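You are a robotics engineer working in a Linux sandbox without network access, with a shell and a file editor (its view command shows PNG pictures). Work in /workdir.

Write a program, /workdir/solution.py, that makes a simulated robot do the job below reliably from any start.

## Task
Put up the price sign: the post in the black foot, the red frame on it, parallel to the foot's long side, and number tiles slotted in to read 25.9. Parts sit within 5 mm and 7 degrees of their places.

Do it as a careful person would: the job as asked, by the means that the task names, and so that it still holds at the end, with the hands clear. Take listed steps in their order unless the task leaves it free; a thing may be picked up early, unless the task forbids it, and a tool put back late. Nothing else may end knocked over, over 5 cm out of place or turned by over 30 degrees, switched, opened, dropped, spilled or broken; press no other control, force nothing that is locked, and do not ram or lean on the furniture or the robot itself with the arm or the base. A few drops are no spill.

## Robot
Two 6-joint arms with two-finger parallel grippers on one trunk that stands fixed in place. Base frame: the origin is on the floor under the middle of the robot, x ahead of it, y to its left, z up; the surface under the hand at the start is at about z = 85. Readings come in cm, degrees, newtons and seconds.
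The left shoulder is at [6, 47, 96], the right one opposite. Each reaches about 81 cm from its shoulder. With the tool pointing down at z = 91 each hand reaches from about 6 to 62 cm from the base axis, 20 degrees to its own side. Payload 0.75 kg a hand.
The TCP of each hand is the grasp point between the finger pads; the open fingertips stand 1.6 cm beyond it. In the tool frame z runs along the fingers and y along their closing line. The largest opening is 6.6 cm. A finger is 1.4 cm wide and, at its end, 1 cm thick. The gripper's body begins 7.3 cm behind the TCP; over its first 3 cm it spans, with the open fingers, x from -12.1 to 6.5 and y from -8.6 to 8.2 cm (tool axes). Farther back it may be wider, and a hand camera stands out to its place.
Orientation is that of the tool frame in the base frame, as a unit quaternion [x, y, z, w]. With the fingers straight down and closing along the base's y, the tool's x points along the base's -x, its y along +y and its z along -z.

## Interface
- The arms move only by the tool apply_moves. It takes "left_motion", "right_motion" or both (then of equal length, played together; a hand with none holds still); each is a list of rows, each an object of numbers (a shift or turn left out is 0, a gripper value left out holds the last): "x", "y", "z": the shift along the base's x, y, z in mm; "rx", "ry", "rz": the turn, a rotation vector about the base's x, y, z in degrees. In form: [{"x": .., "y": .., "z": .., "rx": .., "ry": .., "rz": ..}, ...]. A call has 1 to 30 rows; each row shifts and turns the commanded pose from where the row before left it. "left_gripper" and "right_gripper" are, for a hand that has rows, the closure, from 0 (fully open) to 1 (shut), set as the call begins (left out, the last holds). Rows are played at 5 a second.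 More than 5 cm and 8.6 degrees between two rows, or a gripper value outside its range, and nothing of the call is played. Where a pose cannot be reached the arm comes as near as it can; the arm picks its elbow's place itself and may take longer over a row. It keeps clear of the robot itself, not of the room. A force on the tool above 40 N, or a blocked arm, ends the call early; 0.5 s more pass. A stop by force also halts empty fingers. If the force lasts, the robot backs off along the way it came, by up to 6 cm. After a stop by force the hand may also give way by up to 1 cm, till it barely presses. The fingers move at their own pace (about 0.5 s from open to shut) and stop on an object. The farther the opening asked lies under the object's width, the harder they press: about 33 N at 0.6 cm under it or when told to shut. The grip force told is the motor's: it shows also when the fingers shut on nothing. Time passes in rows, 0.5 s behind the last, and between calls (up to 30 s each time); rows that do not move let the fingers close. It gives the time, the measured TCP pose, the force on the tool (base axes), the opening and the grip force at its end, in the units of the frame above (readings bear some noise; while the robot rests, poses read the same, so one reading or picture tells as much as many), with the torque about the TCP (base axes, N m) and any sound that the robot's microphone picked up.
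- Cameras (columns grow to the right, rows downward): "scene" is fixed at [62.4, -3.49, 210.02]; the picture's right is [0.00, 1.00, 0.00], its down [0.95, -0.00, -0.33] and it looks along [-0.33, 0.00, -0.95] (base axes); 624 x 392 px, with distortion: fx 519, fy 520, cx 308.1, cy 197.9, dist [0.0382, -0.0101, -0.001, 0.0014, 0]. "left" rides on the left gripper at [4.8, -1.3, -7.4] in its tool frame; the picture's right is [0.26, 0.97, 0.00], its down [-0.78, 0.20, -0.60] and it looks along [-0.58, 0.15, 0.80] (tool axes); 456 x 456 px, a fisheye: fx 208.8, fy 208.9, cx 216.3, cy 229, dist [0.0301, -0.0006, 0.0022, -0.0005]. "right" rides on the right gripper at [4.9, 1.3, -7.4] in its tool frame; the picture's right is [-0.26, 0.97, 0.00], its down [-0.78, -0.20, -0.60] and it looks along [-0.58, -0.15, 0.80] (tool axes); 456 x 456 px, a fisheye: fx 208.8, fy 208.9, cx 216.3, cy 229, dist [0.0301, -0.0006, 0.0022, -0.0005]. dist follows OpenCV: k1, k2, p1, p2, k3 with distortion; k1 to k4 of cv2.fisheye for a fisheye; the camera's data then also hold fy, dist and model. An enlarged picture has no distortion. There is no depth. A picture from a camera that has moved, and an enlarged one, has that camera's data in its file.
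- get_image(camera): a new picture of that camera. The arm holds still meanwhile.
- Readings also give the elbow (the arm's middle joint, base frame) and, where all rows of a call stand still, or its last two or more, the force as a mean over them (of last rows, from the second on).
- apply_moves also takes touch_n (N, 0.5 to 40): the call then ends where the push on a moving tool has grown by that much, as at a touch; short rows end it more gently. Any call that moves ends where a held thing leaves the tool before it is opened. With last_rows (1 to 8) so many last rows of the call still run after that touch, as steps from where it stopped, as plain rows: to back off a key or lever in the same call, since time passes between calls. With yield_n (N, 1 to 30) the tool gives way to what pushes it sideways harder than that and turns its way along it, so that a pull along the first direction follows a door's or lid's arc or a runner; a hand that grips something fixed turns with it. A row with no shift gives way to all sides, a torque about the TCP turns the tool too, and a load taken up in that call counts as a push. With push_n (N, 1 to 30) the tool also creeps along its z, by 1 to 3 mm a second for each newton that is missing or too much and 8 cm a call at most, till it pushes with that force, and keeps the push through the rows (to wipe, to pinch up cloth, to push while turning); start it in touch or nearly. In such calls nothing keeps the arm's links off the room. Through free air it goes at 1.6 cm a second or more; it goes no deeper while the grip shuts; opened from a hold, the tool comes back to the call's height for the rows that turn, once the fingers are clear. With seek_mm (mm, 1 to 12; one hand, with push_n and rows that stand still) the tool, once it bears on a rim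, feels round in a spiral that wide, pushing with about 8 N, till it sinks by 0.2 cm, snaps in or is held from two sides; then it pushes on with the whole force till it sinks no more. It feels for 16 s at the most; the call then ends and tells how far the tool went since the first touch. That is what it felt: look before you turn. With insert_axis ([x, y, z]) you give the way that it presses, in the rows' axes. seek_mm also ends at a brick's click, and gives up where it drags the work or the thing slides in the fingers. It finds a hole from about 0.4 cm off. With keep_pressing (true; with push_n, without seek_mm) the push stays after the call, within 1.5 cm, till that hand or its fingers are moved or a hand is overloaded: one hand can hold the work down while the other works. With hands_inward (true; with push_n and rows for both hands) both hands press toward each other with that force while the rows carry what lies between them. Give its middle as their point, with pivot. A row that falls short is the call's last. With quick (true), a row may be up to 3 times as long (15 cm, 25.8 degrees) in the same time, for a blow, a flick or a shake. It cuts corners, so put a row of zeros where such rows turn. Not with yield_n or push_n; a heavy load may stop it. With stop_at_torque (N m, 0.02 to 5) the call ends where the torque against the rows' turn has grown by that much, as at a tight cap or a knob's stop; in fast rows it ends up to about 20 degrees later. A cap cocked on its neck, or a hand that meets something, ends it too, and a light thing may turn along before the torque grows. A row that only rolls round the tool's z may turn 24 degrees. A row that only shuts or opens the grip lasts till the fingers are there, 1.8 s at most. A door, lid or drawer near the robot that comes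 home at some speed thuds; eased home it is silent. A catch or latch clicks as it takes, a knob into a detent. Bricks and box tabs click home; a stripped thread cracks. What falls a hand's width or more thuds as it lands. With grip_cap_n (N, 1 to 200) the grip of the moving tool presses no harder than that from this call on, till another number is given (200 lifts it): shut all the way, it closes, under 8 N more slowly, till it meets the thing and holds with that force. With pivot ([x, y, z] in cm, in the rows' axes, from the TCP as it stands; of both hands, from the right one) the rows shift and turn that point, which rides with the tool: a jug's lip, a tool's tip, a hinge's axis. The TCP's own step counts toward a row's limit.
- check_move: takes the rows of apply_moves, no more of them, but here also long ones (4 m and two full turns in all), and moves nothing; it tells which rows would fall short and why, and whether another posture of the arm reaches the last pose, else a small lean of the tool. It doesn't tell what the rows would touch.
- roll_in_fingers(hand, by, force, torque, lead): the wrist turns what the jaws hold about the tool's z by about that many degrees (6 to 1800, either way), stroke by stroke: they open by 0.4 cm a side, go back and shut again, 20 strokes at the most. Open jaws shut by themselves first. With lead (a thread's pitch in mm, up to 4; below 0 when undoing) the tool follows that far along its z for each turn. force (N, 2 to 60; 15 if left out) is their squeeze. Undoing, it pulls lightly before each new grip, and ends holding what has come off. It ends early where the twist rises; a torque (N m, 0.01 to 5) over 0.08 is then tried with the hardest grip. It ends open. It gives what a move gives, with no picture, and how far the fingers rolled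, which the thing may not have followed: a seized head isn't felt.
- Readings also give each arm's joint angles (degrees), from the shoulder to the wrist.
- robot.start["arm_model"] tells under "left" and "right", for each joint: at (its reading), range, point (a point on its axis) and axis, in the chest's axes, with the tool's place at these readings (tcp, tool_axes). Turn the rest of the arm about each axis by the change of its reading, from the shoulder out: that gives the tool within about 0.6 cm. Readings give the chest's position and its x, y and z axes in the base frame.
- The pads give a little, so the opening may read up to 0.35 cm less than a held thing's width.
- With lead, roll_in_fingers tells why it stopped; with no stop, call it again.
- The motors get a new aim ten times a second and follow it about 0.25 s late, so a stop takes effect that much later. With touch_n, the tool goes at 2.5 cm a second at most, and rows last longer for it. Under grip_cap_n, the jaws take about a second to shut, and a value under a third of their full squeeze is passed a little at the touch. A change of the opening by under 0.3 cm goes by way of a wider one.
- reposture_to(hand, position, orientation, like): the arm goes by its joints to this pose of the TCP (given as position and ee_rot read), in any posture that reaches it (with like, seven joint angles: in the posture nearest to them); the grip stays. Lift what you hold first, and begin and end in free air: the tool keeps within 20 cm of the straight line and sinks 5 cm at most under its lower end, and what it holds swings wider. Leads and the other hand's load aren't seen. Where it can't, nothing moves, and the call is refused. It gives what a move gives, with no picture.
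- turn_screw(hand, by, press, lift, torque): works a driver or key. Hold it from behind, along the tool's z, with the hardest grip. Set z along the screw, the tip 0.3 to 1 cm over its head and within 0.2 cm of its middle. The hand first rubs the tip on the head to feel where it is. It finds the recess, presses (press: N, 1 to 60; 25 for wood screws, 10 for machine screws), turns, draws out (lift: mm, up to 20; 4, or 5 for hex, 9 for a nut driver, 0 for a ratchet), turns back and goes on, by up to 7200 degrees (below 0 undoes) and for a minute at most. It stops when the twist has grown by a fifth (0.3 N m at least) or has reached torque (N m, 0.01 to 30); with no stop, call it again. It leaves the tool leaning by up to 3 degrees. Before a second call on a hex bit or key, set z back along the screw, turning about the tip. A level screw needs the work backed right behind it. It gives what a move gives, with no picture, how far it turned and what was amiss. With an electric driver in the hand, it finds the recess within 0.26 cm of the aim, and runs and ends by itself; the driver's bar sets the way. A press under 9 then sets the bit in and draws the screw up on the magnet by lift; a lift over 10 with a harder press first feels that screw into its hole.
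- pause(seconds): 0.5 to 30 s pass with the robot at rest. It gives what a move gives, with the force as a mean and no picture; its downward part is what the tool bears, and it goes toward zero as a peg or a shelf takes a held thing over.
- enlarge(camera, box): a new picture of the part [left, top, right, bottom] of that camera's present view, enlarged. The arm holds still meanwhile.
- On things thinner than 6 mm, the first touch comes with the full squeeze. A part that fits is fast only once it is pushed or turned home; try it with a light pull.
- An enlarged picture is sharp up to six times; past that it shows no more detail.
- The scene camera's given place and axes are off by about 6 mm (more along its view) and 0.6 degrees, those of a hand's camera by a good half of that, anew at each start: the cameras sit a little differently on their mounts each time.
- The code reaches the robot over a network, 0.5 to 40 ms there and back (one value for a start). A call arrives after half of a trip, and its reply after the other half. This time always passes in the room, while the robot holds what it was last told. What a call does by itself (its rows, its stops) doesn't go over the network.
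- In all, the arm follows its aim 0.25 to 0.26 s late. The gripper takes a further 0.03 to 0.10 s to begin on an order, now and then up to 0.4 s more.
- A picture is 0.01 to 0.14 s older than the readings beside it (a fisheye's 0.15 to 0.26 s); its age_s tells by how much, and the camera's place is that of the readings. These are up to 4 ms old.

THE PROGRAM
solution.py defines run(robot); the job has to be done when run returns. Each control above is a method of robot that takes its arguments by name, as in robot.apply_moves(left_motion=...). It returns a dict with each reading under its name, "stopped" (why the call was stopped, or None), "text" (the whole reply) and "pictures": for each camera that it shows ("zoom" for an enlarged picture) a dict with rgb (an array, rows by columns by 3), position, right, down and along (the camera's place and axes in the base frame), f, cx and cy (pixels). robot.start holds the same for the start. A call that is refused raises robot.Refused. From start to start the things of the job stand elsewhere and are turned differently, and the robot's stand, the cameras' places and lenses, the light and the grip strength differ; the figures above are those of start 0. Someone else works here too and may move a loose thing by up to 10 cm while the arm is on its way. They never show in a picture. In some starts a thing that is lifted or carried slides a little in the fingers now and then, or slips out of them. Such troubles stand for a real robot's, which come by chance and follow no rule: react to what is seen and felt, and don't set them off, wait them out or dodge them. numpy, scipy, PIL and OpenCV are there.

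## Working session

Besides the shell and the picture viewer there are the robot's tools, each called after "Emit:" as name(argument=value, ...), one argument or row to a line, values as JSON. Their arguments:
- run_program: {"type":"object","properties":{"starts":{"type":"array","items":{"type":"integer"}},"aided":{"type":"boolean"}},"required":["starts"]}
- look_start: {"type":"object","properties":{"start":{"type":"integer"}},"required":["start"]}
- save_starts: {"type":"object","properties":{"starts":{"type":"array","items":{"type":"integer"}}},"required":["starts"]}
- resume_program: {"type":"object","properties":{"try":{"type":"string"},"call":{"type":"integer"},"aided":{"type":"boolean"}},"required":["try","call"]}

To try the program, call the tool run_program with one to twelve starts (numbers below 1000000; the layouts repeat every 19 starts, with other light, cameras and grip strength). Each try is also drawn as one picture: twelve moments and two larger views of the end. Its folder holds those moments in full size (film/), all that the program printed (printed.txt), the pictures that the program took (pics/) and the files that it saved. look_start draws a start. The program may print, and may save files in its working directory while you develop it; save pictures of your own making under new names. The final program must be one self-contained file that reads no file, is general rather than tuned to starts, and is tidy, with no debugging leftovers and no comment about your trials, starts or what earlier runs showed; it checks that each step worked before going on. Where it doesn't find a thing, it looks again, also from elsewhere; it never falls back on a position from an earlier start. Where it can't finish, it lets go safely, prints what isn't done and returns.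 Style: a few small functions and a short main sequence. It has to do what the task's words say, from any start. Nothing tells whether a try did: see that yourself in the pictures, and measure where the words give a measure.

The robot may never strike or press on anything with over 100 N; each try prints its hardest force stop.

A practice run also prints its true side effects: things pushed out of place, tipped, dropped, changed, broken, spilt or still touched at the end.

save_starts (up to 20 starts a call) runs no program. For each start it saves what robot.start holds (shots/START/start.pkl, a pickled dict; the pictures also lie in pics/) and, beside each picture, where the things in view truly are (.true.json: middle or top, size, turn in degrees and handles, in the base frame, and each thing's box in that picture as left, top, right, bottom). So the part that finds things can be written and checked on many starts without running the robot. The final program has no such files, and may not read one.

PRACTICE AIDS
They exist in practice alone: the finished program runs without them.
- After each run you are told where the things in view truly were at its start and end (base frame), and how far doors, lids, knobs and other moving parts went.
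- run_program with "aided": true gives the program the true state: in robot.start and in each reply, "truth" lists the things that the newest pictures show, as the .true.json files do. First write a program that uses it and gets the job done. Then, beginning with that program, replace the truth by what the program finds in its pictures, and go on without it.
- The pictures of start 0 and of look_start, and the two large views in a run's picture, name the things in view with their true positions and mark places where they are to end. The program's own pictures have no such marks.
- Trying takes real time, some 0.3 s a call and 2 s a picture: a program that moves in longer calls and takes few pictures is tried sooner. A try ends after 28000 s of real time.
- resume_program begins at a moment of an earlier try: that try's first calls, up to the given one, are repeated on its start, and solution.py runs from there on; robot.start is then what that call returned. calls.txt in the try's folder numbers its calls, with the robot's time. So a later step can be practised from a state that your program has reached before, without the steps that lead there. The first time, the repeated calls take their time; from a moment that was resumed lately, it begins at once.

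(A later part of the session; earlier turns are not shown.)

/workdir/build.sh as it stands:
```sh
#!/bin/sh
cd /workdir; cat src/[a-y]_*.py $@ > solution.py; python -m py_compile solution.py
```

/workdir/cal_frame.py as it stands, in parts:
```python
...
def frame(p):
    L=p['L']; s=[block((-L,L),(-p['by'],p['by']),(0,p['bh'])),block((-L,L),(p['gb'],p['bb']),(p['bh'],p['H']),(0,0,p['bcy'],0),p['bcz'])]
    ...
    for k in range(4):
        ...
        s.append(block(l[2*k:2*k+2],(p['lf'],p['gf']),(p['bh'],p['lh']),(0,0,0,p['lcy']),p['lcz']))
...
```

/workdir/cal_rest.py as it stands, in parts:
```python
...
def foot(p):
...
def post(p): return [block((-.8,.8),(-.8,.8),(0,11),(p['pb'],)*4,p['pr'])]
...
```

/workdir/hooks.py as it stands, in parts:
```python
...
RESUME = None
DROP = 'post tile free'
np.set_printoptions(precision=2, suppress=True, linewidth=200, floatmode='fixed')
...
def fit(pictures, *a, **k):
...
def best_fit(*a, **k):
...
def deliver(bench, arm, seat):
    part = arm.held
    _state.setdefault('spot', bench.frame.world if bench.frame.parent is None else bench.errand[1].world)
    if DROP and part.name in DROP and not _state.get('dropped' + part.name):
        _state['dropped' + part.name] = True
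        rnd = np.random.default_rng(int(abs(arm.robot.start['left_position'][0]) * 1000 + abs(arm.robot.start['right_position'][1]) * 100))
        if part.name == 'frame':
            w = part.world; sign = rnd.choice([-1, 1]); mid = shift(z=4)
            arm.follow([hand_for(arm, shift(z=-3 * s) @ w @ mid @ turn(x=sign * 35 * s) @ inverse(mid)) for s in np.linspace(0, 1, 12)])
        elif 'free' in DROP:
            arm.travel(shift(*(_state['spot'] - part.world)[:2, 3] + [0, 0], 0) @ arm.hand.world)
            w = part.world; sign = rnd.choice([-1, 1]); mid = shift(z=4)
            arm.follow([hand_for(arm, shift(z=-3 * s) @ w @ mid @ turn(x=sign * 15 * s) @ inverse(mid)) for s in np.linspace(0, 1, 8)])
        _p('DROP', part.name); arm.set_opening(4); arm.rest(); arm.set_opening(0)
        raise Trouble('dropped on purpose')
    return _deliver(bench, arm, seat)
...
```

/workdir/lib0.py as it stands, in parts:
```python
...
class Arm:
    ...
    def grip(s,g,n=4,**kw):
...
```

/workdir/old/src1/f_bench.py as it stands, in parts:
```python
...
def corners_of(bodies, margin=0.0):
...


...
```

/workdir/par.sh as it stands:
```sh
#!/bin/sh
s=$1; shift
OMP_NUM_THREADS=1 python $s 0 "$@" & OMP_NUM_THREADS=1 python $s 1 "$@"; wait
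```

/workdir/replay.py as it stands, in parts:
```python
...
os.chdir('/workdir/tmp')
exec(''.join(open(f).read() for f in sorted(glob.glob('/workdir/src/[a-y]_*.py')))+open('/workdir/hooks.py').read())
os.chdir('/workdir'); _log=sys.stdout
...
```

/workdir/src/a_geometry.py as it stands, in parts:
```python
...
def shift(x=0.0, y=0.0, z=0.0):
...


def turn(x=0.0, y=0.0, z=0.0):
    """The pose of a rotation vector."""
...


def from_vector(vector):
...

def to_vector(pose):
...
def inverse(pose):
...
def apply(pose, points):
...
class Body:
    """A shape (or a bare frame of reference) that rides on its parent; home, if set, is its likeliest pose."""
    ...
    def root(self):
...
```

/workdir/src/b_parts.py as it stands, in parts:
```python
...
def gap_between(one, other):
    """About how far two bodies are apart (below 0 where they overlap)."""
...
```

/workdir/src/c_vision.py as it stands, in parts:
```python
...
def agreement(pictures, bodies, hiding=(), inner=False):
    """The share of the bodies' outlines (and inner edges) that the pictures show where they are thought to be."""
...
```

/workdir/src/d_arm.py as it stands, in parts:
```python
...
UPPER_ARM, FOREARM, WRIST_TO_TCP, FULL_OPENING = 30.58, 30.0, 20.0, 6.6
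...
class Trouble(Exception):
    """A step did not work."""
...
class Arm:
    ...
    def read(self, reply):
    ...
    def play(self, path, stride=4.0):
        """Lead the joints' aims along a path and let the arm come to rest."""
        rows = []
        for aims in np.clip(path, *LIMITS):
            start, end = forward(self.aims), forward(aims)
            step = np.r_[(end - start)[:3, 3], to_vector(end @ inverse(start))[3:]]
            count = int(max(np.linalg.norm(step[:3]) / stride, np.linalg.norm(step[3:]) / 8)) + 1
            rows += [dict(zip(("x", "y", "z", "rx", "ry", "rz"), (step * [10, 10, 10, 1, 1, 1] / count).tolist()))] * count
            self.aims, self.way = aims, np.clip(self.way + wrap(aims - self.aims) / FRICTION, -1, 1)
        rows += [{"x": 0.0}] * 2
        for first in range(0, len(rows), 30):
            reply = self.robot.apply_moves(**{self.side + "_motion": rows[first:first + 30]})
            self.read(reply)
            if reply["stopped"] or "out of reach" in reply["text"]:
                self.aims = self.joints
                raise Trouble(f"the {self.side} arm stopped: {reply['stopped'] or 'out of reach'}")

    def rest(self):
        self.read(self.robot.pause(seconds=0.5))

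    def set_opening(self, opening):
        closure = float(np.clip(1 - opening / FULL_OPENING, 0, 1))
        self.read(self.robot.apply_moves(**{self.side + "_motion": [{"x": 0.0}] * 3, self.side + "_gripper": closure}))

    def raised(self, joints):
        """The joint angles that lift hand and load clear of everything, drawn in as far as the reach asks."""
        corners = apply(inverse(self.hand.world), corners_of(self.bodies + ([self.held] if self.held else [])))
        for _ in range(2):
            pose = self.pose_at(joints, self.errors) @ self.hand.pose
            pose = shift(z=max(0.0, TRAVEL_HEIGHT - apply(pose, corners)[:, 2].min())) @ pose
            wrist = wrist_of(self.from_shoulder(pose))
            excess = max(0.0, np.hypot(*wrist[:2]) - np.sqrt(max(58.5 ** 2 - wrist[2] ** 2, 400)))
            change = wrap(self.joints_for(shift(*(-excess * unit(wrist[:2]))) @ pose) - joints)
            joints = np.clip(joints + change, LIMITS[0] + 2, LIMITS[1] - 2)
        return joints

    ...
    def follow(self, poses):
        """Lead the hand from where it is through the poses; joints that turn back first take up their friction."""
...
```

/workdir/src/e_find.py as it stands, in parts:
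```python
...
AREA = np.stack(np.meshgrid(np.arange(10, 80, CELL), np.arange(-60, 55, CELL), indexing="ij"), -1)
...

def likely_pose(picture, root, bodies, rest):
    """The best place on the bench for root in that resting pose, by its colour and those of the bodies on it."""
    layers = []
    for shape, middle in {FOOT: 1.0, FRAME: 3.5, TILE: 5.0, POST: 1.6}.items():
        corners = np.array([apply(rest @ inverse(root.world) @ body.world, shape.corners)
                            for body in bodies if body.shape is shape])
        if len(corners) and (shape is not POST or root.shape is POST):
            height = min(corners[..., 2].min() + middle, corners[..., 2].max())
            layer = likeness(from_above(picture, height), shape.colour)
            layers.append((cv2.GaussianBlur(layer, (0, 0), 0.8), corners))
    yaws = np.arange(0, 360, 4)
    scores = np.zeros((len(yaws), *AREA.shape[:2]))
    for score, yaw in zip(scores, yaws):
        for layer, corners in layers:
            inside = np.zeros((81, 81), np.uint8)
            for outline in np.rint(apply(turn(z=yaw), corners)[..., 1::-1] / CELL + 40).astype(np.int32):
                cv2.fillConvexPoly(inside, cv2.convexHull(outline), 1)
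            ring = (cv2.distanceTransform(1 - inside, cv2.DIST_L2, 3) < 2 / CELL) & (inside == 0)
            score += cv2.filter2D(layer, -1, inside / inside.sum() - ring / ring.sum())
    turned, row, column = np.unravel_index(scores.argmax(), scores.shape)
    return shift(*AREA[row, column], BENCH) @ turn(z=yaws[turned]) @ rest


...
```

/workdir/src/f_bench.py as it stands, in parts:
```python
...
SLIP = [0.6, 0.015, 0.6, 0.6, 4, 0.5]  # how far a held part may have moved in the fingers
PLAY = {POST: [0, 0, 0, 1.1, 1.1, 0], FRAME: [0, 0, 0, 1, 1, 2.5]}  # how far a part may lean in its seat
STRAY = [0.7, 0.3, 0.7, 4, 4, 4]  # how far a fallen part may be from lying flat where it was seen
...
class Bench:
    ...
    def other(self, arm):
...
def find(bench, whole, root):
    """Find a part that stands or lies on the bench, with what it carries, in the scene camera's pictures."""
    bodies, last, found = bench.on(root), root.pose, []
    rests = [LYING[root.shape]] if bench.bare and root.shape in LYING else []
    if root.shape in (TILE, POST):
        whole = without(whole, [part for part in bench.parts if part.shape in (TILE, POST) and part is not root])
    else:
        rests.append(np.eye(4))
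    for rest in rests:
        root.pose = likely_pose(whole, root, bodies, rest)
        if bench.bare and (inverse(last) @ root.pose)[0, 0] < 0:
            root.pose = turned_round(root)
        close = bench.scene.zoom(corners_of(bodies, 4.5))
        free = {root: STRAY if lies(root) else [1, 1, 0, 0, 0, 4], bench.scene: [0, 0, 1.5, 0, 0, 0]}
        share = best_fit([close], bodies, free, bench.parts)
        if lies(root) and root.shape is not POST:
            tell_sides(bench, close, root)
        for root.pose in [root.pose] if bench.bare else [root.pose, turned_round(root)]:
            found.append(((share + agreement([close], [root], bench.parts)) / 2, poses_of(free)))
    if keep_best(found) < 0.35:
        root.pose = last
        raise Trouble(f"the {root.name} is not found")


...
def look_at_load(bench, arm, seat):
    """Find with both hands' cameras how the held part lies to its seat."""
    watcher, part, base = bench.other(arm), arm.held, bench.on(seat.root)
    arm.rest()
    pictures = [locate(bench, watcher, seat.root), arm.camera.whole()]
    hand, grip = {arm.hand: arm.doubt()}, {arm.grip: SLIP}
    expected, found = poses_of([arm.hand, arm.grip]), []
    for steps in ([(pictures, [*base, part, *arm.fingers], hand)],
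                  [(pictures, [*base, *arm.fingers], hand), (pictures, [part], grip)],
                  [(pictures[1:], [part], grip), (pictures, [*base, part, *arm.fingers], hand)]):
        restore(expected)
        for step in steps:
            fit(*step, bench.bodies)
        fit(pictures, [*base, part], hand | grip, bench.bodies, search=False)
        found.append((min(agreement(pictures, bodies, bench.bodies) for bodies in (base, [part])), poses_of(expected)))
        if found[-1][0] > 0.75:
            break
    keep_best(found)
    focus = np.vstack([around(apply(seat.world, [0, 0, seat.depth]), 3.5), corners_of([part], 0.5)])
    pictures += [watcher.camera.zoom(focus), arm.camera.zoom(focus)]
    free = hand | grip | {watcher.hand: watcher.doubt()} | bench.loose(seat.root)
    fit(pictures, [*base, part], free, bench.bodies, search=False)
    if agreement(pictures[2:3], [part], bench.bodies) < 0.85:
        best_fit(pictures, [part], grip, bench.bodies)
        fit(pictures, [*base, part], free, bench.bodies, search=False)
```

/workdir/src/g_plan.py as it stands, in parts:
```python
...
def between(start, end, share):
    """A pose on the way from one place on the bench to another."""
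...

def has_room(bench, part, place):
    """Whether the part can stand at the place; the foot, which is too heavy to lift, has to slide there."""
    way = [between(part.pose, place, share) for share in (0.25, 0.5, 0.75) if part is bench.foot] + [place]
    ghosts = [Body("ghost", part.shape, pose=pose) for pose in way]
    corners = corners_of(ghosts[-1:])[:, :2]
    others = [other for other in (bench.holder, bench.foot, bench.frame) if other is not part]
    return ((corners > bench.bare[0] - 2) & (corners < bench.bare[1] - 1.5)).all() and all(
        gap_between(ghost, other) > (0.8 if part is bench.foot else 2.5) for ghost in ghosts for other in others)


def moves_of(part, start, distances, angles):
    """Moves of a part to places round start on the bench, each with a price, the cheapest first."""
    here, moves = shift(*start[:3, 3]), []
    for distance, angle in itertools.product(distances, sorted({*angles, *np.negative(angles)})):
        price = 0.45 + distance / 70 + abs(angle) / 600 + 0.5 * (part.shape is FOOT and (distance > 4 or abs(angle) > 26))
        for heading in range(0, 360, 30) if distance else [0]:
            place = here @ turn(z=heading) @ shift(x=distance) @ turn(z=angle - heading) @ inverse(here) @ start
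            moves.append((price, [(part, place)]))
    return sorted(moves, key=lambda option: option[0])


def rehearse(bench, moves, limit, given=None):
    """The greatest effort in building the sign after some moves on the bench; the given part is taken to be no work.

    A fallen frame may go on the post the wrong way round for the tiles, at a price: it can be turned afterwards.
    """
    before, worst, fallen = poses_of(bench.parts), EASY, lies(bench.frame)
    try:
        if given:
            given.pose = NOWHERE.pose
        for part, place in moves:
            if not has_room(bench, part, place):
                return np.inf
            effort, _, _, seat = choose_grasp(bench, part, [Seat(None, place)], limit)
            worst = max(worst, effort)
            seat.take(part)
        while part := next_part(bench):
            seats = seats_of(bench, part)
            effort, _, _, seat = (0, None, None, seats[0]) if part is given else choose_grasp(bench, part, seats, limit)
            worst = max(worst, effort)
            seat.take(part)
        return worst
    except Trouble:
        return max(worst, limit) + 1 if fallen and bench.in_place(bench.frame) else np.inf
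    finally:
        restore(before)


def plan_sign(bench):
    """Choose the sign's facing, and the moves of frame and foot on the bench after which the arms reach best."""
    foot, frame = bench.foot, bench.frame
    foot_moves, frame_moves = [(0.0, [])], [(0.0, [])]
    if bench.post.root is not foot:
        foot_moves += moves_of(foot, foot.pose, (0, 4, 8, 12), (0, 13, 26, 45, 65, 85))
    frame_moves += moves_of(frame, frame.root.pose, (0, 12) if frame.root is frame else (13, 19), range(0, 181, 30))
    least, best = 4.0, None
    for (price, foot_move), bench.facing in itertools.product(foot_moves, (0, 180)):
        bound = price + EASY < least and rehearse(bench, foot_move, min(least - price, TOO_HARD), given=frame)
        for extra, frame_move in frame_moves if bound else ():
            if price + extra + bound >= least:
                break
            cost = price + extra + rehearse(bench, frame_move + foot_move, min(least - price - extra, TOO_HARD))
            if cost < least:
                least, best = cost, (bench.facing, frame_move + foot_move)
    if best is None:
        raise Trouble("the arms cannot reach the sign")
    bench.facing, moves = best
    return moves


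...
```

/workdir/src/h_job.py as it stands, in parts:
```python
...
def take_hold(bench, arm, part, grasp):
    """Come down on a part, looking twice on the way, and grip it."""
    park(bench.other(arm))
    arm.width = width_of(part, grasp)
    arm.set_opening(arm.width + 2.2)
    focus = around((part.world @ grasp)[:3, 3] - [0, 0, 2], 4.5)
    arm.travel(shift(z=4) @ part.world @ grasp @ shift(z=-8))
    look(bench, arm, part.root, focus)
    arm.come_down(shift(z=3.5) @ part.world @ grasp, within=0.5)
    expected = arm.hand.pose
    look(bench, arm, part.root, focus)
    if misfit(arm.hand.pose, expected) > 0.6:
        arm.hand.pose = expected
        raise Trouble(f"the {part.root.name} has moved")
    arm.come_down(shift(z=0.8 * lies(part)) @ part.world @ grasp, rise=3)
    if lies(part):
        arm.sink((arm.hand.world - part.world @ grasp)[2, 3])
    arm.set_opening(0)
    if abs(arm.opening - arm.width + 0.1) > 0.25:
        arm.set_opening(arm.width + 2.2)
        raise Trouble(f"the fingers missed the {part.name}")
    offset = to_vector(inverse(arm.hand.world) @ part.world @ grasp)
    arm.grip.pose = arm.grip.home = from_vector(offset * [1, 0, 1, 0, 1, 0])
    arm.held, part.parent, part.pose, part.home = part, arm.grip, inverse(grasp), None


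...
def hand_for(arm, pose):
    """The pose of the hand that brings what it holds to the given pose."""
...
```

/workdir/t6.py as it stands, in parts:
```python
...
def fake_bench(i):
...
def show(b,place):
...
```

```bash
cd /workdir && cat > t27.py <<'E'
from t6 import *
for i in range(int(sys.argv[1]),19,2):
    b=fake_bench(i)
    try: place=plan_sign(b)
    except Trouble as e: print(i,e); continue
    s=show(b,place).split(' | ')
    import re
    print(i,b.facing,[x for x in s if 'MOVE' in x],'max %.2f'%max(float(re.search(r' [lr] (\d\.\d\d)',x).group(1)) for x in s),'edge %.1f'%(corners_of([b.foot])[:,0].min()-b.bare[0][0]),flush=True)
E
./par.sh t27.py | sort -n > tmp/before.txt
python - <<'E'
p='src/g_plan.py'; s=open(p).read()
s=s.replace("others = [other for other in (bench.holder, bench.foot, bench.frame) if other is not part]","others = [other for other in bench.parts if other.parent is None and other is not part]")
s=s.replace("((corners > bench.bare[0] - 2) & (corners < bench.bare[1] - 1.5))","((corners > bench.bare[0]) & (corners < bench.bare[1] - 1.5))")
open(p,'w').write(s)
p='src/e_find.py'; s=open(p).read()
s=s.replace("def likely_pose(picture, root, bodies, rest):","def likely_pose(picture, root, bodies, rest, bare):")
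s=s.replace("""    turned, row, column = np.unravel""","""    if bare:
        scores -= 0.3 * ((AREA < bare[0]) | (AREA > bare[1])).any(axis=2)
    turned, row, column = np.unravel""")
open(p,'w').write(s)
p='src/f_bench.py'; s=open(p).read()
s=s.replace("likely_pose(whole, root, bodies, rest)","likely_pose(whole, root, bodies, rest, bench.bare)")
open(p,'w').write(s)
p='src/d_arm.py'; s=open(p).read()
a=s.index("        for first in range(0, len(rows), 30):"); b=s.index("    def raised(")
s=s[:a]+'''        for first in range(0, len(rows), 30):
            if reason := self.send(motion=rows[first:first + 30]):
                raise Trouble(f"the {self.side} arm stopped: {reason}")

    def send(self, **orders):
        """Give the arm its orders; tell why it stopped, if it did."""
        reply = self.robot.apply_moves(**{f"{self.side}_{name}": order for name, order in orders.items()})
        self.read(reply)
        reason = reply["stopped"] or ("out of reach" if "out of reach" in reply["text"] else None)
        if reason:
            self.aims = self.joints
        return reason

    def rest(self):
        self.read(self.robot.pause(seconds=0.5))

    def set_opening(self, opening):
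        self.send(motion=[{"x": 0.0}] * 3, gripper=float(np.clip(1 - opening / FULL_OPENING, 0, 1)))

'''+s[b:]
open(p,'w').write(s)
E
./par.sh t27.py | sort -n > tmp/after.txt; diff tmp/before.txt tmp/after.txt; cat tmp/after.txt | awk '{print $1,$(NF-2),$NF}' | tr '\n' ';'
```

```text
8c8
< 7 0 ['MOVE foot [-2, -3] -26 r 0.00'] max 0.54 edge -1.7
---
> 7 180 ['MOVE foot [0, -4] 26 l 0.00'] max 0.57 edge 1.6
15,16c15,16
< 14 180 ['MOVE frame [0, 12] 0 l 0.01', 'MOVE foot [-10, -6] -85 l 0.00'] max 0.25 edge -1.7
< 15 0 ['MOVE foot [-3, -2] 26 l 0.24'] max 0.48 edge -0.8
---
> 14 the arms cannot reach the sign
> 15 0 ['MOVE foot [-2, -3] 26 l 0.33'] max 0.48 edge 0.7
0 0.10 5.0;1 0.19 9.2;2 0.17 9.9;3 0.09 4.0;4 0.35 3.8;5 0.42 1.2;6 0.34 1.2;7 0.57 1.6;8 0.41 2.4;9 0.27 1.7;10 0.77 3.3;11 0.68 6.7;12 0.33 2.0;13 0.26 3.4;14 reach sign;15 0.48 0.7;16 0.26 2.2;17 0.25 3.9;18 0.22 4.9;
```

```bash
cd /workdir && python - <<'E'
p='src/g_plan.py'; s=open(p).read()
a=s.index("def has_room"); b=s.index("def rehearse")
s=s[:a]+'''def has_room(bench, part, place):
    """Whether the part can stand at the place; the foot, which is too heavy to lift, has to slide there."""
    way = [between(part.pose, place, share) for share in (0.25, 0.5, 0.75) if part is bench.foot] + [place]
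    return all(gap_between(Body("ghost", part.shape, pose=pose), other) > (0.8 if part is bench.foot else 2.5)
               for pose in way for other in bench.parts if other.parent is None and other is not part)


def moves_of(bench, part, distances, angles):
    """Moves of a part to places nearby on the bare bench, each with a price, the cheapest first."""
    start, moves = part.root.pose, [(0.0, [])]
    here = shift(*start[:3, 3])
    for distance, angle in itertools.product(distances, sorted({*angles, *np.negative(angles)})):
        long_drag = part is bench.foot and (distance > 4 or abs(angle) > 26)
        price = 0.45 + distance / 70 + abs(angle) / 600 + 0.5 * long_drag
        for heading in range(0, 360, 30) if distance else [0]:
            place = here @ turn(z=heading) @ shift(x=distance) @ turn(z=angle - heading) @ inverse(here) @ start
            corners = apply(place, part.shape.corners)[:, :2]
            overhang = max((bench.bare[0] - corners).max(), 0.0)
            if overhang < 2 and (corners < bench.bare[1] - 1.5).all():
                moves.append((price + 0.3 * overhang, [(part, place)]))
    return sorted(moves, key=lambda option: option[0])


'''+s[b:]
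s=s.replace('''    foot_moves, frame_moves = [(0.0, [])], [(0.0, [])]
    if bench.post.root is not foot:
        foot_moves += moves_of(foot, foot.pose, (0, 4, 8, 12), (0, 13, 26, 45, 65, 85))
    frame_moves += moves_of(frame, frame.root.pose, (0, 12) if frame.root is frame else (13, 19), range(0, 181, 30))
''','''    foot_moves = moves_of(bench, foot, () if bench.post.root is foot else (0, 4, 8, 12), (0, 13, 26, 45, 65, 85))
    frame_moves = moves_of(bench, frame, (0, 12) if frame.root is frame else (13, 19), range(0, 181, 30))
''')
open(p,'w').write(s)
E
./par.sh t27.py | sort -n > tmp/after.txt; diff tmp/before.txt tmp/after.txt; grep -h PLAN runs/03[01]_start{14,33,109}/log.txt 2>/dev/null| head -12
```

```text
8c8
< 7 0 ['MOVE foot [-2, -3] -26 r 0.00'] max 0.54 edge -1.7
---
> 7 180 ['MOVE foot [0, -4] 26 l 0.00'] max 0.57 edge 1.6
16c16
< 15 0 ['MOVE foot [-3, -2] 26 l 0.24'] max 0.48 edge -0.8
---
> 15 0 ['MOVE foot [-2, -3] 26 l 0.33'] max 0.48 edge 0.7
[37 70s] PLAN 180 [('frame', [0.0, 12.0], 0), ('foot', [-10.0, -6.0], -85)] 10s
[83 175s] PLAN 180 [] 0s
[121 248s] PLAN 180 [] 0s
```

```bash
cd /workdir && python - <<'E'
s=open('hooks.py').read()
s=s.replace("arm.follow([hand_for(arm, shift(z=-3 * s) @ w @ mid @ turn(x=sign * 15 * s) @ inverse(mid)) for s in np.linspace(0, 1, 8)])","arm.follow([hand_for(arm, shift(z=-6.5 * s) @ w @ mid @ turn(x=-25 * s) @ inverse(mid)) for s in np.linspace(0, 1, 12)])")
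s=s.replace("DROP = 'post tile free'","DROP = 'tile free'")
open('hooks.py','w').write(s)
E
./build.sh hooks.py && python -c "import solution" && rm -f log.txt
```

```text
(no output)
```

Emit:
run_program(
  starts=[3,5,7],
  aided=true,
)

```text
start 3: the program ran to its end; ended at 1021 s after 486 calls; force stops 1, the hardest at 40 N; side effects: none; picture: runs/036_start3/film.png
truly, at the start (base frame, cm): sign foot middle [35.0, -7.7, 86.9], turned -164.0 degrees; sign post middle [43.8, -26.6, 91.1], turned -101.0 degrees; price frame middle [39.9, 7.6, 88.8], turned 28.0 degrees; number two tile middle [37.5, -43.7, 88.9], turned -101.0 degrees; number five tile middle [45.4, -32.7, 88.9], turned -101.0 degrees; number nine tile middle [43.0, -44.8, 88.9], turned -101.0 degrees; number eight tile middle [40.0, -31.6, 88.9], turned -101.0 degrees; number one tile middle [38.7, -37.6, 88.9], turned -101.0 degrees; number four tile middle [44.2, -38.7, 88.9], turned -101.0 degrees; tile holder middle [41.9, -36.2, 86.2], turned -101.0 degrees; power switch middle [52.7, 10.5, 90.0], turned to 10.0 degrees (shut -10.0, open 10.0); clear key middle [57.5, 8.0, 89.9], slid to -0.0 (shut 0.0, open 0.3); print key middle [57.5, 13.0, 89.9], slid to -0.0 (shut 0.0, open 0.3); right-foot cream plush mule middle [67.0, -27.6, 88.8], turned -87.0 degrees; left-foot cream plush mule middle [67.0, -39.9, 88.7], turned -93.0 degrees; price station middle [66.5, 1.5, 95.7], turned -90.0 degrees
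truly, at the end (base frame, cm): sign foot middle [34.2, -3.4, 86.9], turned -176.0 degrees; sign post middle [34.2, -3.4, 91.7], turned 4.0 degrees; price frame middle [34.2, -3.5, 98.6], turned 4.0 degrees; number two tile middle [30.8, -3.7, 101.1], turned 4.0 degrees; number five tile middle [35.2, -3.4, 101.1], turned 4.0 degrees; number nine tile middle [40.3, -3.1, 101.1], turned 4.0 degrees; number one tile middle [38.7, -37.7, 88.9], turned -101.0 degrees; number four tile middle [44.2, -38.7, 88.9], turned -101.0 degrees; number eight tile middle [39.9, -31.6, 88.9], turned -101.0 degrees; tile holder middle [41.8, -36.2, 86.2], turned -101.0 degrees
truly, parts that move: power switch turns from -10 (shut) to 10 (open) degrees: 10 at the start, 10 to 10 on the way, 10 at the end; clear key slides from 0 (shut) to 3 (open) mm: -0 at the start, -0 to -0 on the way, -0 at the end; print key slides from 0 (shut) to 3 (open) mm: -0 at the start, -0 to -0 on the way, -0 at the end; left bench drawer slides from 0 (shut) to 380 (open) mm: 0 at the start, 0 to 0 on the way, 0 at the end; printer lid turns from 0 (shut) to 105 (open) degrees: -0 at the start, -0 to -0 on the way, -0 at the end
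Setback: the right arm stopped: stopped in row 10 (right hand): the force on the tool passed its limit at 40 N (the readings are from after the stop); the commanded pose is now the measured one
Setback: the tile does not go in

start 5: the program ran to its end; ended at 554 s after 264 calls; force stops 0; side effects: none; picture: runs/036_start5/film.png
truly, at the start (base frame, cm): sign foot middle [31.7, -2.5, 86.9], turned 173.0 degrees; sign post middle [38.5, -19.3, 91.1], turned -86.0 degrees; price frame middle [43.1, 3.1, 88.8], turned -91.0 degrees; number two tile middle [37.1, -37.5, 88.9], turned -86.0 degrees; number five tile middle [41.7, -24.7, 88.9], turned -86.0 degrees; number nine tile middle [42.6, -37.0, 88.9], turned -86.0 degrees; number eight tile middle [36.1, -25.1, 88.9], turned -86.0 degrees; number one tile middle [36.6, -31.3, 88.9], turned -86.0 degrees; power switch middle [52.7, 15.5, 90.0], turned to 10.0 degrees (shut -10.0, open 10.0); number four tile middle [42.2, -30.9, 88.9], turned -86.0 degrees; tile holder middle [39.2, -29.1, 86.2], turned -86.0 degrees; clear key middle [57.5, 13.0, 89.9], slid to -0.0 (shut 0.0, open 0.3); print key middle [57.5, 18.0, 89.9], slid to -0.0 (shut 0.0, open 0.3); price station middle [66.5, 6.5, 95.7], turned -90.0 degrees
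truly, at the end (base frame, cm): sign foot middle [31.7, -2.5, 86.9], turned 173.0 degrees; sign post middle [31.7, -2.5, 91.7], turned -8.0 degrees; price frame middle [31.7, -2.5, 98.6], turned 172.0 degrees; number two tile middle [34.9, -3.0, 101.1], turned 172.0 degrees; number five tile middle [30.5, -2.4, 101.1], turned 172.0 degrees; number nine tile middle [25.5, -1.7, 101.1], turned 172.0 degrees; number one tile middle [36.5, -31.3, 88.9], turned -85.0 degrees; number four tile middle [42.1, -30.8, 88.9], turned -85.0 degrees; number eight tile middle [36.0, -25.1, 88.9], turned -86.0 degrees; tile holder middle [39.1, -29.1, 86.2], turned -85.0 degrees
truly, parts that move: power switch turns from -10 (shut) to 10 (open) degrees: 10 at the start, 10 to 10 on the way, 10 at the end; clear key slides from 0 (shut) to 3 (open) mm: -0 at the start, -0 to -0 on the way, -0 at the end; print key slides from 0 (shut) to 3 (open) mm: -0 at the start, -0 to -0 on the way, -0 at the end; left bench drawer slides from 0 (shut) to 380 (open) mm: 0 at the start, 0 to 0 on the way, 0 at the end; printer lid turns from 0 (shut) to 105 (open) degrees: -0 at the start, -0 to -0 on the way, -0 at the end; right bench drawer slides from 0 (shut) to 380 (open) mm: 0 at the start, 0 to 0 on the way, 0 at the end
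Setback: dropped on purpose

start 7: the program ran to its end; ended at 481 s after 233 calls; force stops 0; side effects: none; picture: runs/036_start7/film.png
truly, at the start (base frame, cm): sign foot middle [31.6, 3.8, 86.9], turned -27.0 degrees; sign post middle [39.9, -17.6, 91.1], turned -97.0 degrees; price frame middle [44.6, -1.8, 88.8], turned -102.0 degrees; number two tile middle [34.9, -35.1, 88.9], turned -97.0 degrees; number five tile middle [42.0, -23.5, 88.9], turned -97.0 degrees; number nine tile middle [40.5, -35.8, 88.9], turned -97.0 degrees; number eight tile middle [36.4, -22.8, 88.9], turned -97.0 degrees; number one tile middle [35.7, -29.0, 88.9], turned -97.0 degrees; number four tile middle [41.2, -29.6, 88.9], turned -97.0 degrees; tile holder middle [38.7, -27.3, 86.2], turned -97.0 degrees; power switch middle [52.7, 15.5, 90.0], turned to 10.0 degrees (shut -10.0, open 10.0); clear key middle [57.5, 13.0, 89.9], slid to -0.0 (shut 0.0, open 0.3); print key middle [57.5, 18.0, 89.9], slid to -0.0 (shut 0.0, open 0.3); right-foot cream plush mule middle [67.0, -22.6, 88.8], turned -87.0 degrees; left bench drawer middle [42.2, -26.2, 69.1], slid to 0.0 (shut 0.0, open 38.0); price station middle [66.5, 6.5, 95.7], turned -90.0 degrees
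truly, at the end (base frame, cm): sign foot middle [32.3, -3.5, 86.9], turned -1.0 degrees; sign post middle [32.3, -3.5, 91.7], turned 179.0 degrees; price frame middle [32.3, -3.5, 98.6], turned 179.0 degrees; number two tile middle [45.9, -2.2, 85.2], turned -95.0 degrees; number five tile middle [42.0, -23.5, 88.9], turned -97.0 degrees; number nine tile middle [40.5, -35.8, 88.9], turned -97.0 degrees; number one tile middle [35.7, -29.0, 88.9], turned -97.0 degrees; number four tile middle [41.2, -29.6, 88.9], turned -97.0 degrees; number eight tile middle [36.4, -22.8, 88.9], turned -97.0 degrees; tile holder middle [38.7, -27.3, 86.2], turned -97.0 degrees
truly, parts that move: power switch turns from -10 (shut) to 10 (open) degrees: 10 at the start, 10 to 10 on the way, 10 at the end; clear key slides from 0 (shut) to 3 (open) mm: -0 at the start, -0 to -0 on the way, -0 at the end; print key slides from 0 (shut) to 3 (open) mm: -0 at the start, -0 to -0 on the way, -0 at the end; left bench drawer slides from 0 (shut) to 380 (open) mm: 0 at the start, 0 to 0 on the way, 0 at the end; printer lid turns from 0 (shut) to 105 (open) degrees: -0 at the start, -0 to -0 on the way, -0 at the end
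Setback: the foot is not where it was
Setback: dropped on purpose
Setback: no hand can bring the tile to its place
Setback: no hand can bring the tile to its place
Setback: no hand can bring the tile to its place
Setback: no hand can bring the tile to its place
Setback: no hand can bring the tile to its place
Giving up: too many setbacks
Not done: the tile 2 is not in its place
Not done: the tile 5 is not in its place
Not done: the tile 9 is not in its place
```

```bash
cd /workdir && echo == 3; sed -n '/GRASP tile/,$p' runs/036_start3/log.txt | cut -c1-200 | grep -vE "find (holder|foot)|TEXT" | head -36; echo == 5;  sed -n '/DROP tile/,$p' runs/036_start5/log.txt | cut -c1-190 | grep -E "find tile|GRASP|seated|press|held" | head -8
```

```text
== 3
[119 236s] GRASP tile right x -0.6 heading 0 tilt 40  strain 0.17
[124 244s] s020 look right holder [ 0.11 -0.03 -0.46  0.01 -0.09  0.48] 82/88
[128 251s] s021 look right holder [ 0.05  0.03 -0.47 -0.10 -0.00  0.58] 81/80
[130 259s]   held 0.32 [ 0.08  0.00  0.04  0.00 -0.05  0.00]
[134 275s] TROUBLE the right arm stopped: stopped in row 10 (right hand): the force on the tool passed its limit at 40 N (the readings are from after the stop); the commanded pose is now the measured 
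[146 310s]   see left aside 1 tilt 49 dist 21 strain 0.18
[151 311s] s024 load tile off [-0.58  0.03  2.45 -1.73  0.67  0.06] grip [ 0.62 -0.00 -0.19  0.80 -2.23 -0.85] 67/87/88/92 27/45/22/51 true-est [-0.69 -0.01  1.02] yaw -1 tilts 39 0
[158 324s] s025 load tile off [-0.77  0.02  0.91  0.20  6.14 -0.15] grip [ 0.75  0.01 -0.33  0.58  3.94 -0.40] 67/82/96/82 26/50/18/44 true-est [-0.23 -0.04  1.08] yaw 0 tilts 39 0
[165 339s] s026 load tile off [-0.06  0.04  2.14  0.32  1.40  0.13] grip [ 0.01  0.00 -0.79  0.60  5.39  0.17] 65/83/95/86 38/51/14/50 true-est [-0.37 -0.08  0.24] yaw 1 tilts 33 0
[171 359s]   press (-0.11 0.04 5.19|3) (-0.17 -0.04 4.08|4) (0.04 -0.01 3.61|5) (0.20 -0.03 3.50|10)
[181 373s] s027 load tile off [-0.24 -0.01  0.00 -0.35 -0.84  0.75] grip [ 1.06 -0.00 -0.42  0.41  4.29 -0.36] 77/75/42/82 29/44/41/48 true-est [ 0.05 -0.04  1.27] yaw -1 tilts 32 0
[188 387s] s028 load tile off [ 0.13  0.07  2.02  0.26  2.76 -0.85] grip [ 0.14  0.01 -0.68  0.50  6.86  0.23] 65/86/96/89 24/50/19/48 true-est [-0.24 -0.03  0.36] yaw 1 tilts 32 0
[195 399s] s029 load tile off [-0.50  0.00  1.36  0.06 -1.26  0.72] grip [ 0.43  0.00 -1.18  0.14  5.69 -0.01] 64/81/96/81 32/45/35/44 true-est [ 0.23 -0.02  0.21] yaw 0 tilts 30 0
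[201 418s]   press (0.03 0.14 5.15|3) (-0.07 0.06 3.91|3) (0.02 0.07 3.24|4) (0.27 0.08 3.13|8)
[211 433s] s030 load tile off [-0.29  0.26  1.10  0.15 -1.24  0.63] grip [ 0.74  0.00 -1.43 -0.04  4.36 -0.02] 74/84/41/93 32/47/32/53 true-est [ 0.55 -0.05  0.27] yaw 0 tilts 31 0
[218 446s] s031 load tile off [-0.23 -0.03  1.43 -0.46 -1.71  0.86] grip [ 0.93 -0.00 -1.91 -0.30  2.54 -0.57] 73/76/42/85 35/39/30/52 true-est [ 0.92 -0.09 -0.07] yaw -1 tilts 32 0
[225 458s] s032 load tile off [ 0.54 -0.08  1.18  0.04  9.95 -0.85] grip [-0.34  0.00 -0.81  0.09 12.39 -0.09] 72/76/40/84 34/48/16/52 true-est [-0.13 -0.03 -0.07] yaw -0 tilts 34 0
[233 484s]   press (0.01 -0.09 5.35|4) (0.13 -0.02 4.28|6) (0.52 0.00 4.11|10) (0.88 -0.18 3.96|15)
[243 498s] s033 load tile off [ 0.10 -0.17 -0.10 -0.43 -4.96 -1.38] grip [ 0.94 -0.00 -0.50  0.03  7.77 -0.77] 81/76/40/97 46/57/31/59 true-est [0.17 0.03 0.57] yaw 0 tilts 24 0
[250 511s] s034 load tile off [-0.27 -0.07  1.37 -0.29 -1.88 -0.88] grip [ 1.21 -0.00 -1.15  0.37  5.57 -0.41] 74/78/40/92 41/48/30/33 true-est [0.67 0.09 0.29] yaw 1 tilts 29 0
[257 524s] s035 load tile off [-0.15  0.06  0.98  0.24  7.88  0.52] grip [ 0.73  0.00 -0.50 -0.25 13.50 -0.40] 75/74/39/92 50/67/25/60 true-est [ 0.48  0.04 -0.17] yaw -1 tilts 28 0
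[265 549s]   press (0.09 0.06 5.14|2) (0.09 0.07 3.97|3) (0.12 -0.14 3.67|-1) (0.45 0.06 3.53|9)
[275 563s] s036 load tile off [-0.09  0.22  0.24  0.39 -5.07  0.33] grip [ 1.65  0.00 -0.71 -0.40  8.18  0.11] 63/81/83/95 39/63/36/61 true-est [ 0.77 -0.00  0.25] yaw -0 tilts 20 0
[282 576s] s037 load tile off [ 0.88 -0.06  0.98 -0.65  4.04 -0.35] grip [ 0.91  0.00  0.31 -0.13 12.08 -0.30] 72/80/43/92 27/56/21/53 true-est [-0.18  0.09  0.35] yaw -1 tilts 25 0
[289 588s] s038 load tile off [-0.33  0.11  1.05  0.23 -1.73  0.37] grip [ 1.36  0.00  0.10 -0.15 10.56  0.05] 72/69/45/88 42/58/32/50 true-est [0.20 0.07 0.02] yaw -0 tilts 20 0
[297 613s]   press (-0.07 0.02 5.19|4) (-0.17 -0.04 3.96|2) (0.03 -0.09 3.67|6) (0.25 -0.08 3.60|10)
[298 615s] TROUBLE the tile does not go in
[311 653s]   see left aside 1 tilt 49 dist 21 strain 0.18
[316 654s] s041 load tile off [ 0.36 -0.16  3.00 -1.45 10.56 -0.37] grip [ 0.77  0.01  1.10  0.34 17.88 -0.39] 63/84/85/90 44/83/33/77 true-est [-0.08  0.08  0.02] yaw -1 tilts 18 0
[325 671s] s042 load tile off [-0.09  0.08  1.47  0.39 -3.85 -0.27] grip [ 0.96  0.01  0.76  0.38 14.54  0.06] 70/79/43/86 41/77/34/72 true-est [ 0.20  0.03 -0.10] yaw 0 tilts 8 0
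[330 688s]   press (-0.00 -0.06 5.02|3) (0.02 -0.11 4.09|2) (0.22 -0.12 4.00|8)
[340 702s] s043 load tile off [ 0.03  0.06  0.94 -0.20  0.72  0.91] grip [ 0.88  0.02  0.66  0.32 15.26  0.14] 73/81/40/87 55/89/40/75 true-est [ 0.21  0.12 -0.17] yaw 0 tilts 12 0
[345 720s]   press (-0.03 0.23 5.22|3) (-0.15 0.24 4.20|3) (0.12 0.20 4.07|8)
[355 734s] s044 load tile off [-0.18 -0.17  1.28  0.27 -1.31  0.07] grip [ 0.89  0.01  0.21 -0.64 14.18 -0.28] 62/74/87/82 48/70/28/71 true-est [ 0.52 -0.03 -0.30] yaw -1 tilts 11 0
[362 757s]   press (0.01 -0.20 5.20|3) (-0.02 -0.53 4.23|-2) (0.27 -0.28 4.14|6)
[372 771s] s045 load tile off [ 0.21  0.13  0.52 -0.59 -0.33  1.15] grip [ 1.02  0.01  0.51 -0.62 13.17 -0.65] 73/81/36/95 39/76/34/81 true-est [ 0.21  0.04 -0.07] yaw -1 tilts 13 0
== 5
[168 340s]   press (-0.04 -0.04 5.09|4) (0.01 0.02 3.90|2) (0.09 0.07 2.78|3) (-0.02 0.23 1.43|3) (0.03 0.26 0.44|2) (-0.01 0.17 0.11|2) (-0.13 0.17 0.08|5)
[173 345s]   seated tile True share 0.99 height 0.00 true-est [ 0.05 -0.17 -0.01] yaw 1 tilts 1 0
[174 353s] GRASP tile right x 0.6 heading 180 tilt 40  strain 0.00
[186 380s]   held 0.29 [-0.10  0.00  0.01  0.00  0.18  0.00]
[212 435s]   press (0.08 -0.01 5.20|5) (0.07 0.02 3.91|3) (0.08 0.03 2.65|2) (0.10 0.06 1.60|4) (0.09 0.09 0.38|3) (-0.01 0.11 0.08|3) (-0.07 0.03 0.06|5)
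[217 440s]   seated tile True share 1.00 height 0.00 true-est [ 0.10 -0.02 -0.06] yaw 2 tilts 0 0
[218 449s] GRASP tile right x 0.6 heading 180 tilt 50  strain 0.00
[230 475s]   held 0.31 [ 0.04  0.00 -0.01  0.00  0.12  0.00]
```

```bash
cd /workdir && cat runs/03[0-5]*/log.txt | python -c "
import sys,re,collections
d=collections.defaultdict(list)
for l in sys.stdin:
    m=re.search(r'load (\w+) off.*\] (\d+)/(\d+)/(\d+)/(\d+) (\d+)/(\d+)/(\d+)/(\d+)',l)
    if m: v=list(map(int,m.groups()[1:])); d[m.group(1)].append((v[6],sum(v[4:])/4,v[2]))
for k,v in d.items(): print(k,len(v),'watcher zoom',sorted(x[0] for x in v)[:10],'mean',sorted(x[1] for x in v)[:8],'base',sorted(x[2] for x in v)[:8])
"
python - <<'E'
p='/workdir/src/f_bench.py'; s=open(p).read()
a=s.index("    if agreement(pictures[2:3], [part], bench.bodies) < 0.85:")
s=s[:a]+'''    for slip in (SLIP, GREAT_SLIP):
        if agreement(pictures[2:3], [part], bench.bodies) < (0.85 if slip is SLIP else 0.65):
            best_fit(pictures, [part], {arm.grip: slip}, bench.bodies, tries=8)
            arm.grip.home = in_plane(arm.grip.pose)
            fit(pictures, [*base, part], free, bench.bodies, search=False)
    if agreement(pictures, [part], bench.bodies) < 0.5:
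        raise Trouble(f"the {part.name} is not made out in the fingers")


def in_plane(pose):
    """What is left of a pose in the hand once it is confined to the plane between the pads."""
    return from_vector(to_vector(pose) * [1, 0, 1, 0, 1, 0])
'''
s=s.replace("PLAY = {","GREAT_SLIP = [1.2, 0.015, 1.2, 0.6, 20, 0.5]\nPLAY = {")
open(p,'w').write(s)
p='/workdir/src/h_job.py'; s=open(p).read()
s=s.replace('''    offset = to_vector(inverse(arm.hand.world) @ part.world @ grasp)
    arm.grip.pose = arm.grip.home = from_vector(offset * [1, 0, 1, 0, 1, 0])
''','''    arm.grip.pose = arm.grip.home = in_plane(inverse(arm.hand.world) @ part.world @ grasp)
''')
open(p,'w').write(s)
E
time python replay.py 036_start3 24 25 27 32 41 43 | cut -c1-200
```

```text
post 75 watcher zoom [29, 41, 44, 45, 46, 47, 47, 47, 47, 55] mean [37.75, 41.75, 42.5, 43.0, 44.25, 48.25, 49.25, 52.5] base [27, 35, 35, 39, 39, 40, 44, 45]
frame 75 watcher zoom [67, 68, 73, 81, 82, 87, 87, 88, 88, 91] mean [60.75, 68.75, 69.0, 70.5, 70.75, 71.5, 73.25, 73.75] base [47, 51, 58, 60, 66, 69, 69, 71]
tile 182 watcher zoom [26, 27, 27, 29, 32, 35, 41, 42, 45, 46] mean [39.25, 43.75, 45.25, 45.5, 45.5, 46.0, 49.0, 49.25] base [0, 0, 1, 2, 2, 8, 15, 21]
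[0 0s] s024 load tile off [-3.27  0.19  4.31 -0.26 39.49  0.07] grip [-1.21 -0.00 -0.07 -0.39 36.22 -0.12] 64/88/84/94 77/94/100/88 true-est [-0.02 -0.06 -0.12] yaw -1 tilts 39 0
[0 0s] s025 load tile off [-2.63  0.10  2.82  1.19 38.39  0.45] grip [-1.21  0.00 -0.10 -0.43 36.08 -0.09] 65/84/90/84 72/98/97/90 true-est [-0.07 -0.02 -0.13] yaw -1 tilts 39 0
[0 0s] s027 load tile off [-1.95  0.05  1.91  0.21 31.75  1.21] grip [-1.32  0.00 -0.07 -0.50 36.58 -0.16] 61/79/93/84 75/94/97/88 true-est [-0.00 -0.12 -0.16] yaw -1 tilts 32 0
[0 0s] s032 load tile off [-0.88 -0.05  1.72  0.59 33.42 -0.36] grip [-1.18 -0.00 -0.05 -0.38 35.78 -0.16] 64/79/91/89 71/100/95/93 true-est [-0.00 -0.02 -0.08] yaw -1 tilts 34 0
[0 0s] s041 load tile off [-0.04 -0.11  3.19 -0.98 16.92 -0.16] grip [ 0.44 -0.00  1.24 -0.15 24.28 -0.25] 63/84/84/90 79/92/91/83 true-est [-0.04  0.06 -0.08] yaw -1 tilts 18 0
[0 0s] s043 load tile off [-0.38  0.08  1.03  0.04 11.55  1.98] grip [ 0.28 -0.00  1.20 -0.69 25.99 -0.31] 57/79/85/87 89/82/98/90 true-est [-0.00  0.08 -0.20] yaw -1 tilts 12 0
real	1m6.646s
user	1m23.081s
sys	0m3.981s
```

```bash
cd /workdir && grep -H " load " runs/03[0-5]*/log.txt | python -c "
import sys,re,collections
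d=collections.defaultdict(list)
for l in sys.stdin:
    m=re.search(r'runs/(.*?)/log.*?s(\d\d\d) load (\w+) off.*\] (\d+/\d+/\d+/\d+) (\d+)/(\d+)/(\d+)/(\d+) true-est \[(.*?)\].*tilts (\d+)',l)
    if m:
        v=list(map(int,m.groups()[4:8]))
        if v[2]<66 or sum(v)/4<58: d[m.group(1),m.group(3)].append('s%s:%s e%.2f'%(m.group(2),'/'.join(map(str,v)),max(abs(float(x)) for x in m.group(9).split()[:2])))
for k,v in d.items(): print(k,len(v),*v[:5])
"; ls runs/031_start100/pics | wc -l
```

```text
('030_start22', 'tile') 1 s021:79/85/64/89 e0.09
('030_start27', 'tile') 1 s025:54/76/56/82 e0.11
('030_start29', 'post') 1 s013:55/84/58/94 e0.05
('030_start29', 'tile') 3 s024:75/91/26/100 e0.24 s035:76/85/32/95 e0.11 s036:76/89/27/98 e0.05
('031_start100', 'post') 1 s010:82/88/47/95 e0.13
('031_start100', 'tile') 5 s021:45/71/63/82 e0.11 s022:33/68/41/76 e0.12 s024:37/64/46/70 e0.12 s025:48/70/64/79 e0.20 s026:37/63/57/71 e0.15
('031_start101', 'post') 3 s014:66/88/56/93 e0.05 s015:78/93/46/88 e0.05 s016:89/94/55/93 e0.04
('031_start103', 'post') 7 s016:76/21/82/18 e0.29 s017:76/19/85/13 e0.25 s018:64/23/41/23 e0.33 s019:67/20/67/16 e0.32 s020:76/18/63/20 e0.26
('031_start103', 'tile') 6 s032:97/5/98/2 e0.26 s033:98/7/95/8 e0.24 s037:90/25/45/15 e0.24 s038:74/33/27/23 e0.22 s042:92/5/86/1 e0.15
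('031_start104', 'tile') 5 s024:67/18/90/6 e0.17 s029:79/35/87/17 e0.13 s030:64/42/64/27 e0.20 s034:77/47/63/24 e0.13 s035:86/41/89/14 e0.19
('031_start105', 'post') 1 s014:98/64/57/58 e0.08
('031_start105', 'tile') 3 s023:98/21/100/0 e0.21 s028:98/29/51/23 e0.17 s033:98/31/42/25 e0.13
('031_start106', 'post') 1 s013:89/94/44/99 e0.17
('031_start107', 'post') 2 s010:92/91/45/93 e0.05 s011:97/91/47/98 e0.06
('031_start107', 'tile') 1 s021:97/91/65/100 e0.05
('031_start108', 'tile') 2 s033:92/57/63/92 e0.09 s034:90/82/61/99 e0.08
('031_start109', 'post') 2 s017:100/8/88/14 e0.19 s018:95/11/98/13 e0.13
('031_start109', 'tile') 4 s027:88/3/88/3 e0.07 s028:92/53/35/52 e0.04 s032:94/0/88/0 e0.08 s037:100/0/100/10 e0.18
('031_start110', 'post') 1 s013:85/64/29/74 e0.15
('031_start110', 'tile') 1 s033:100/90/29/93 e0.11
214
```

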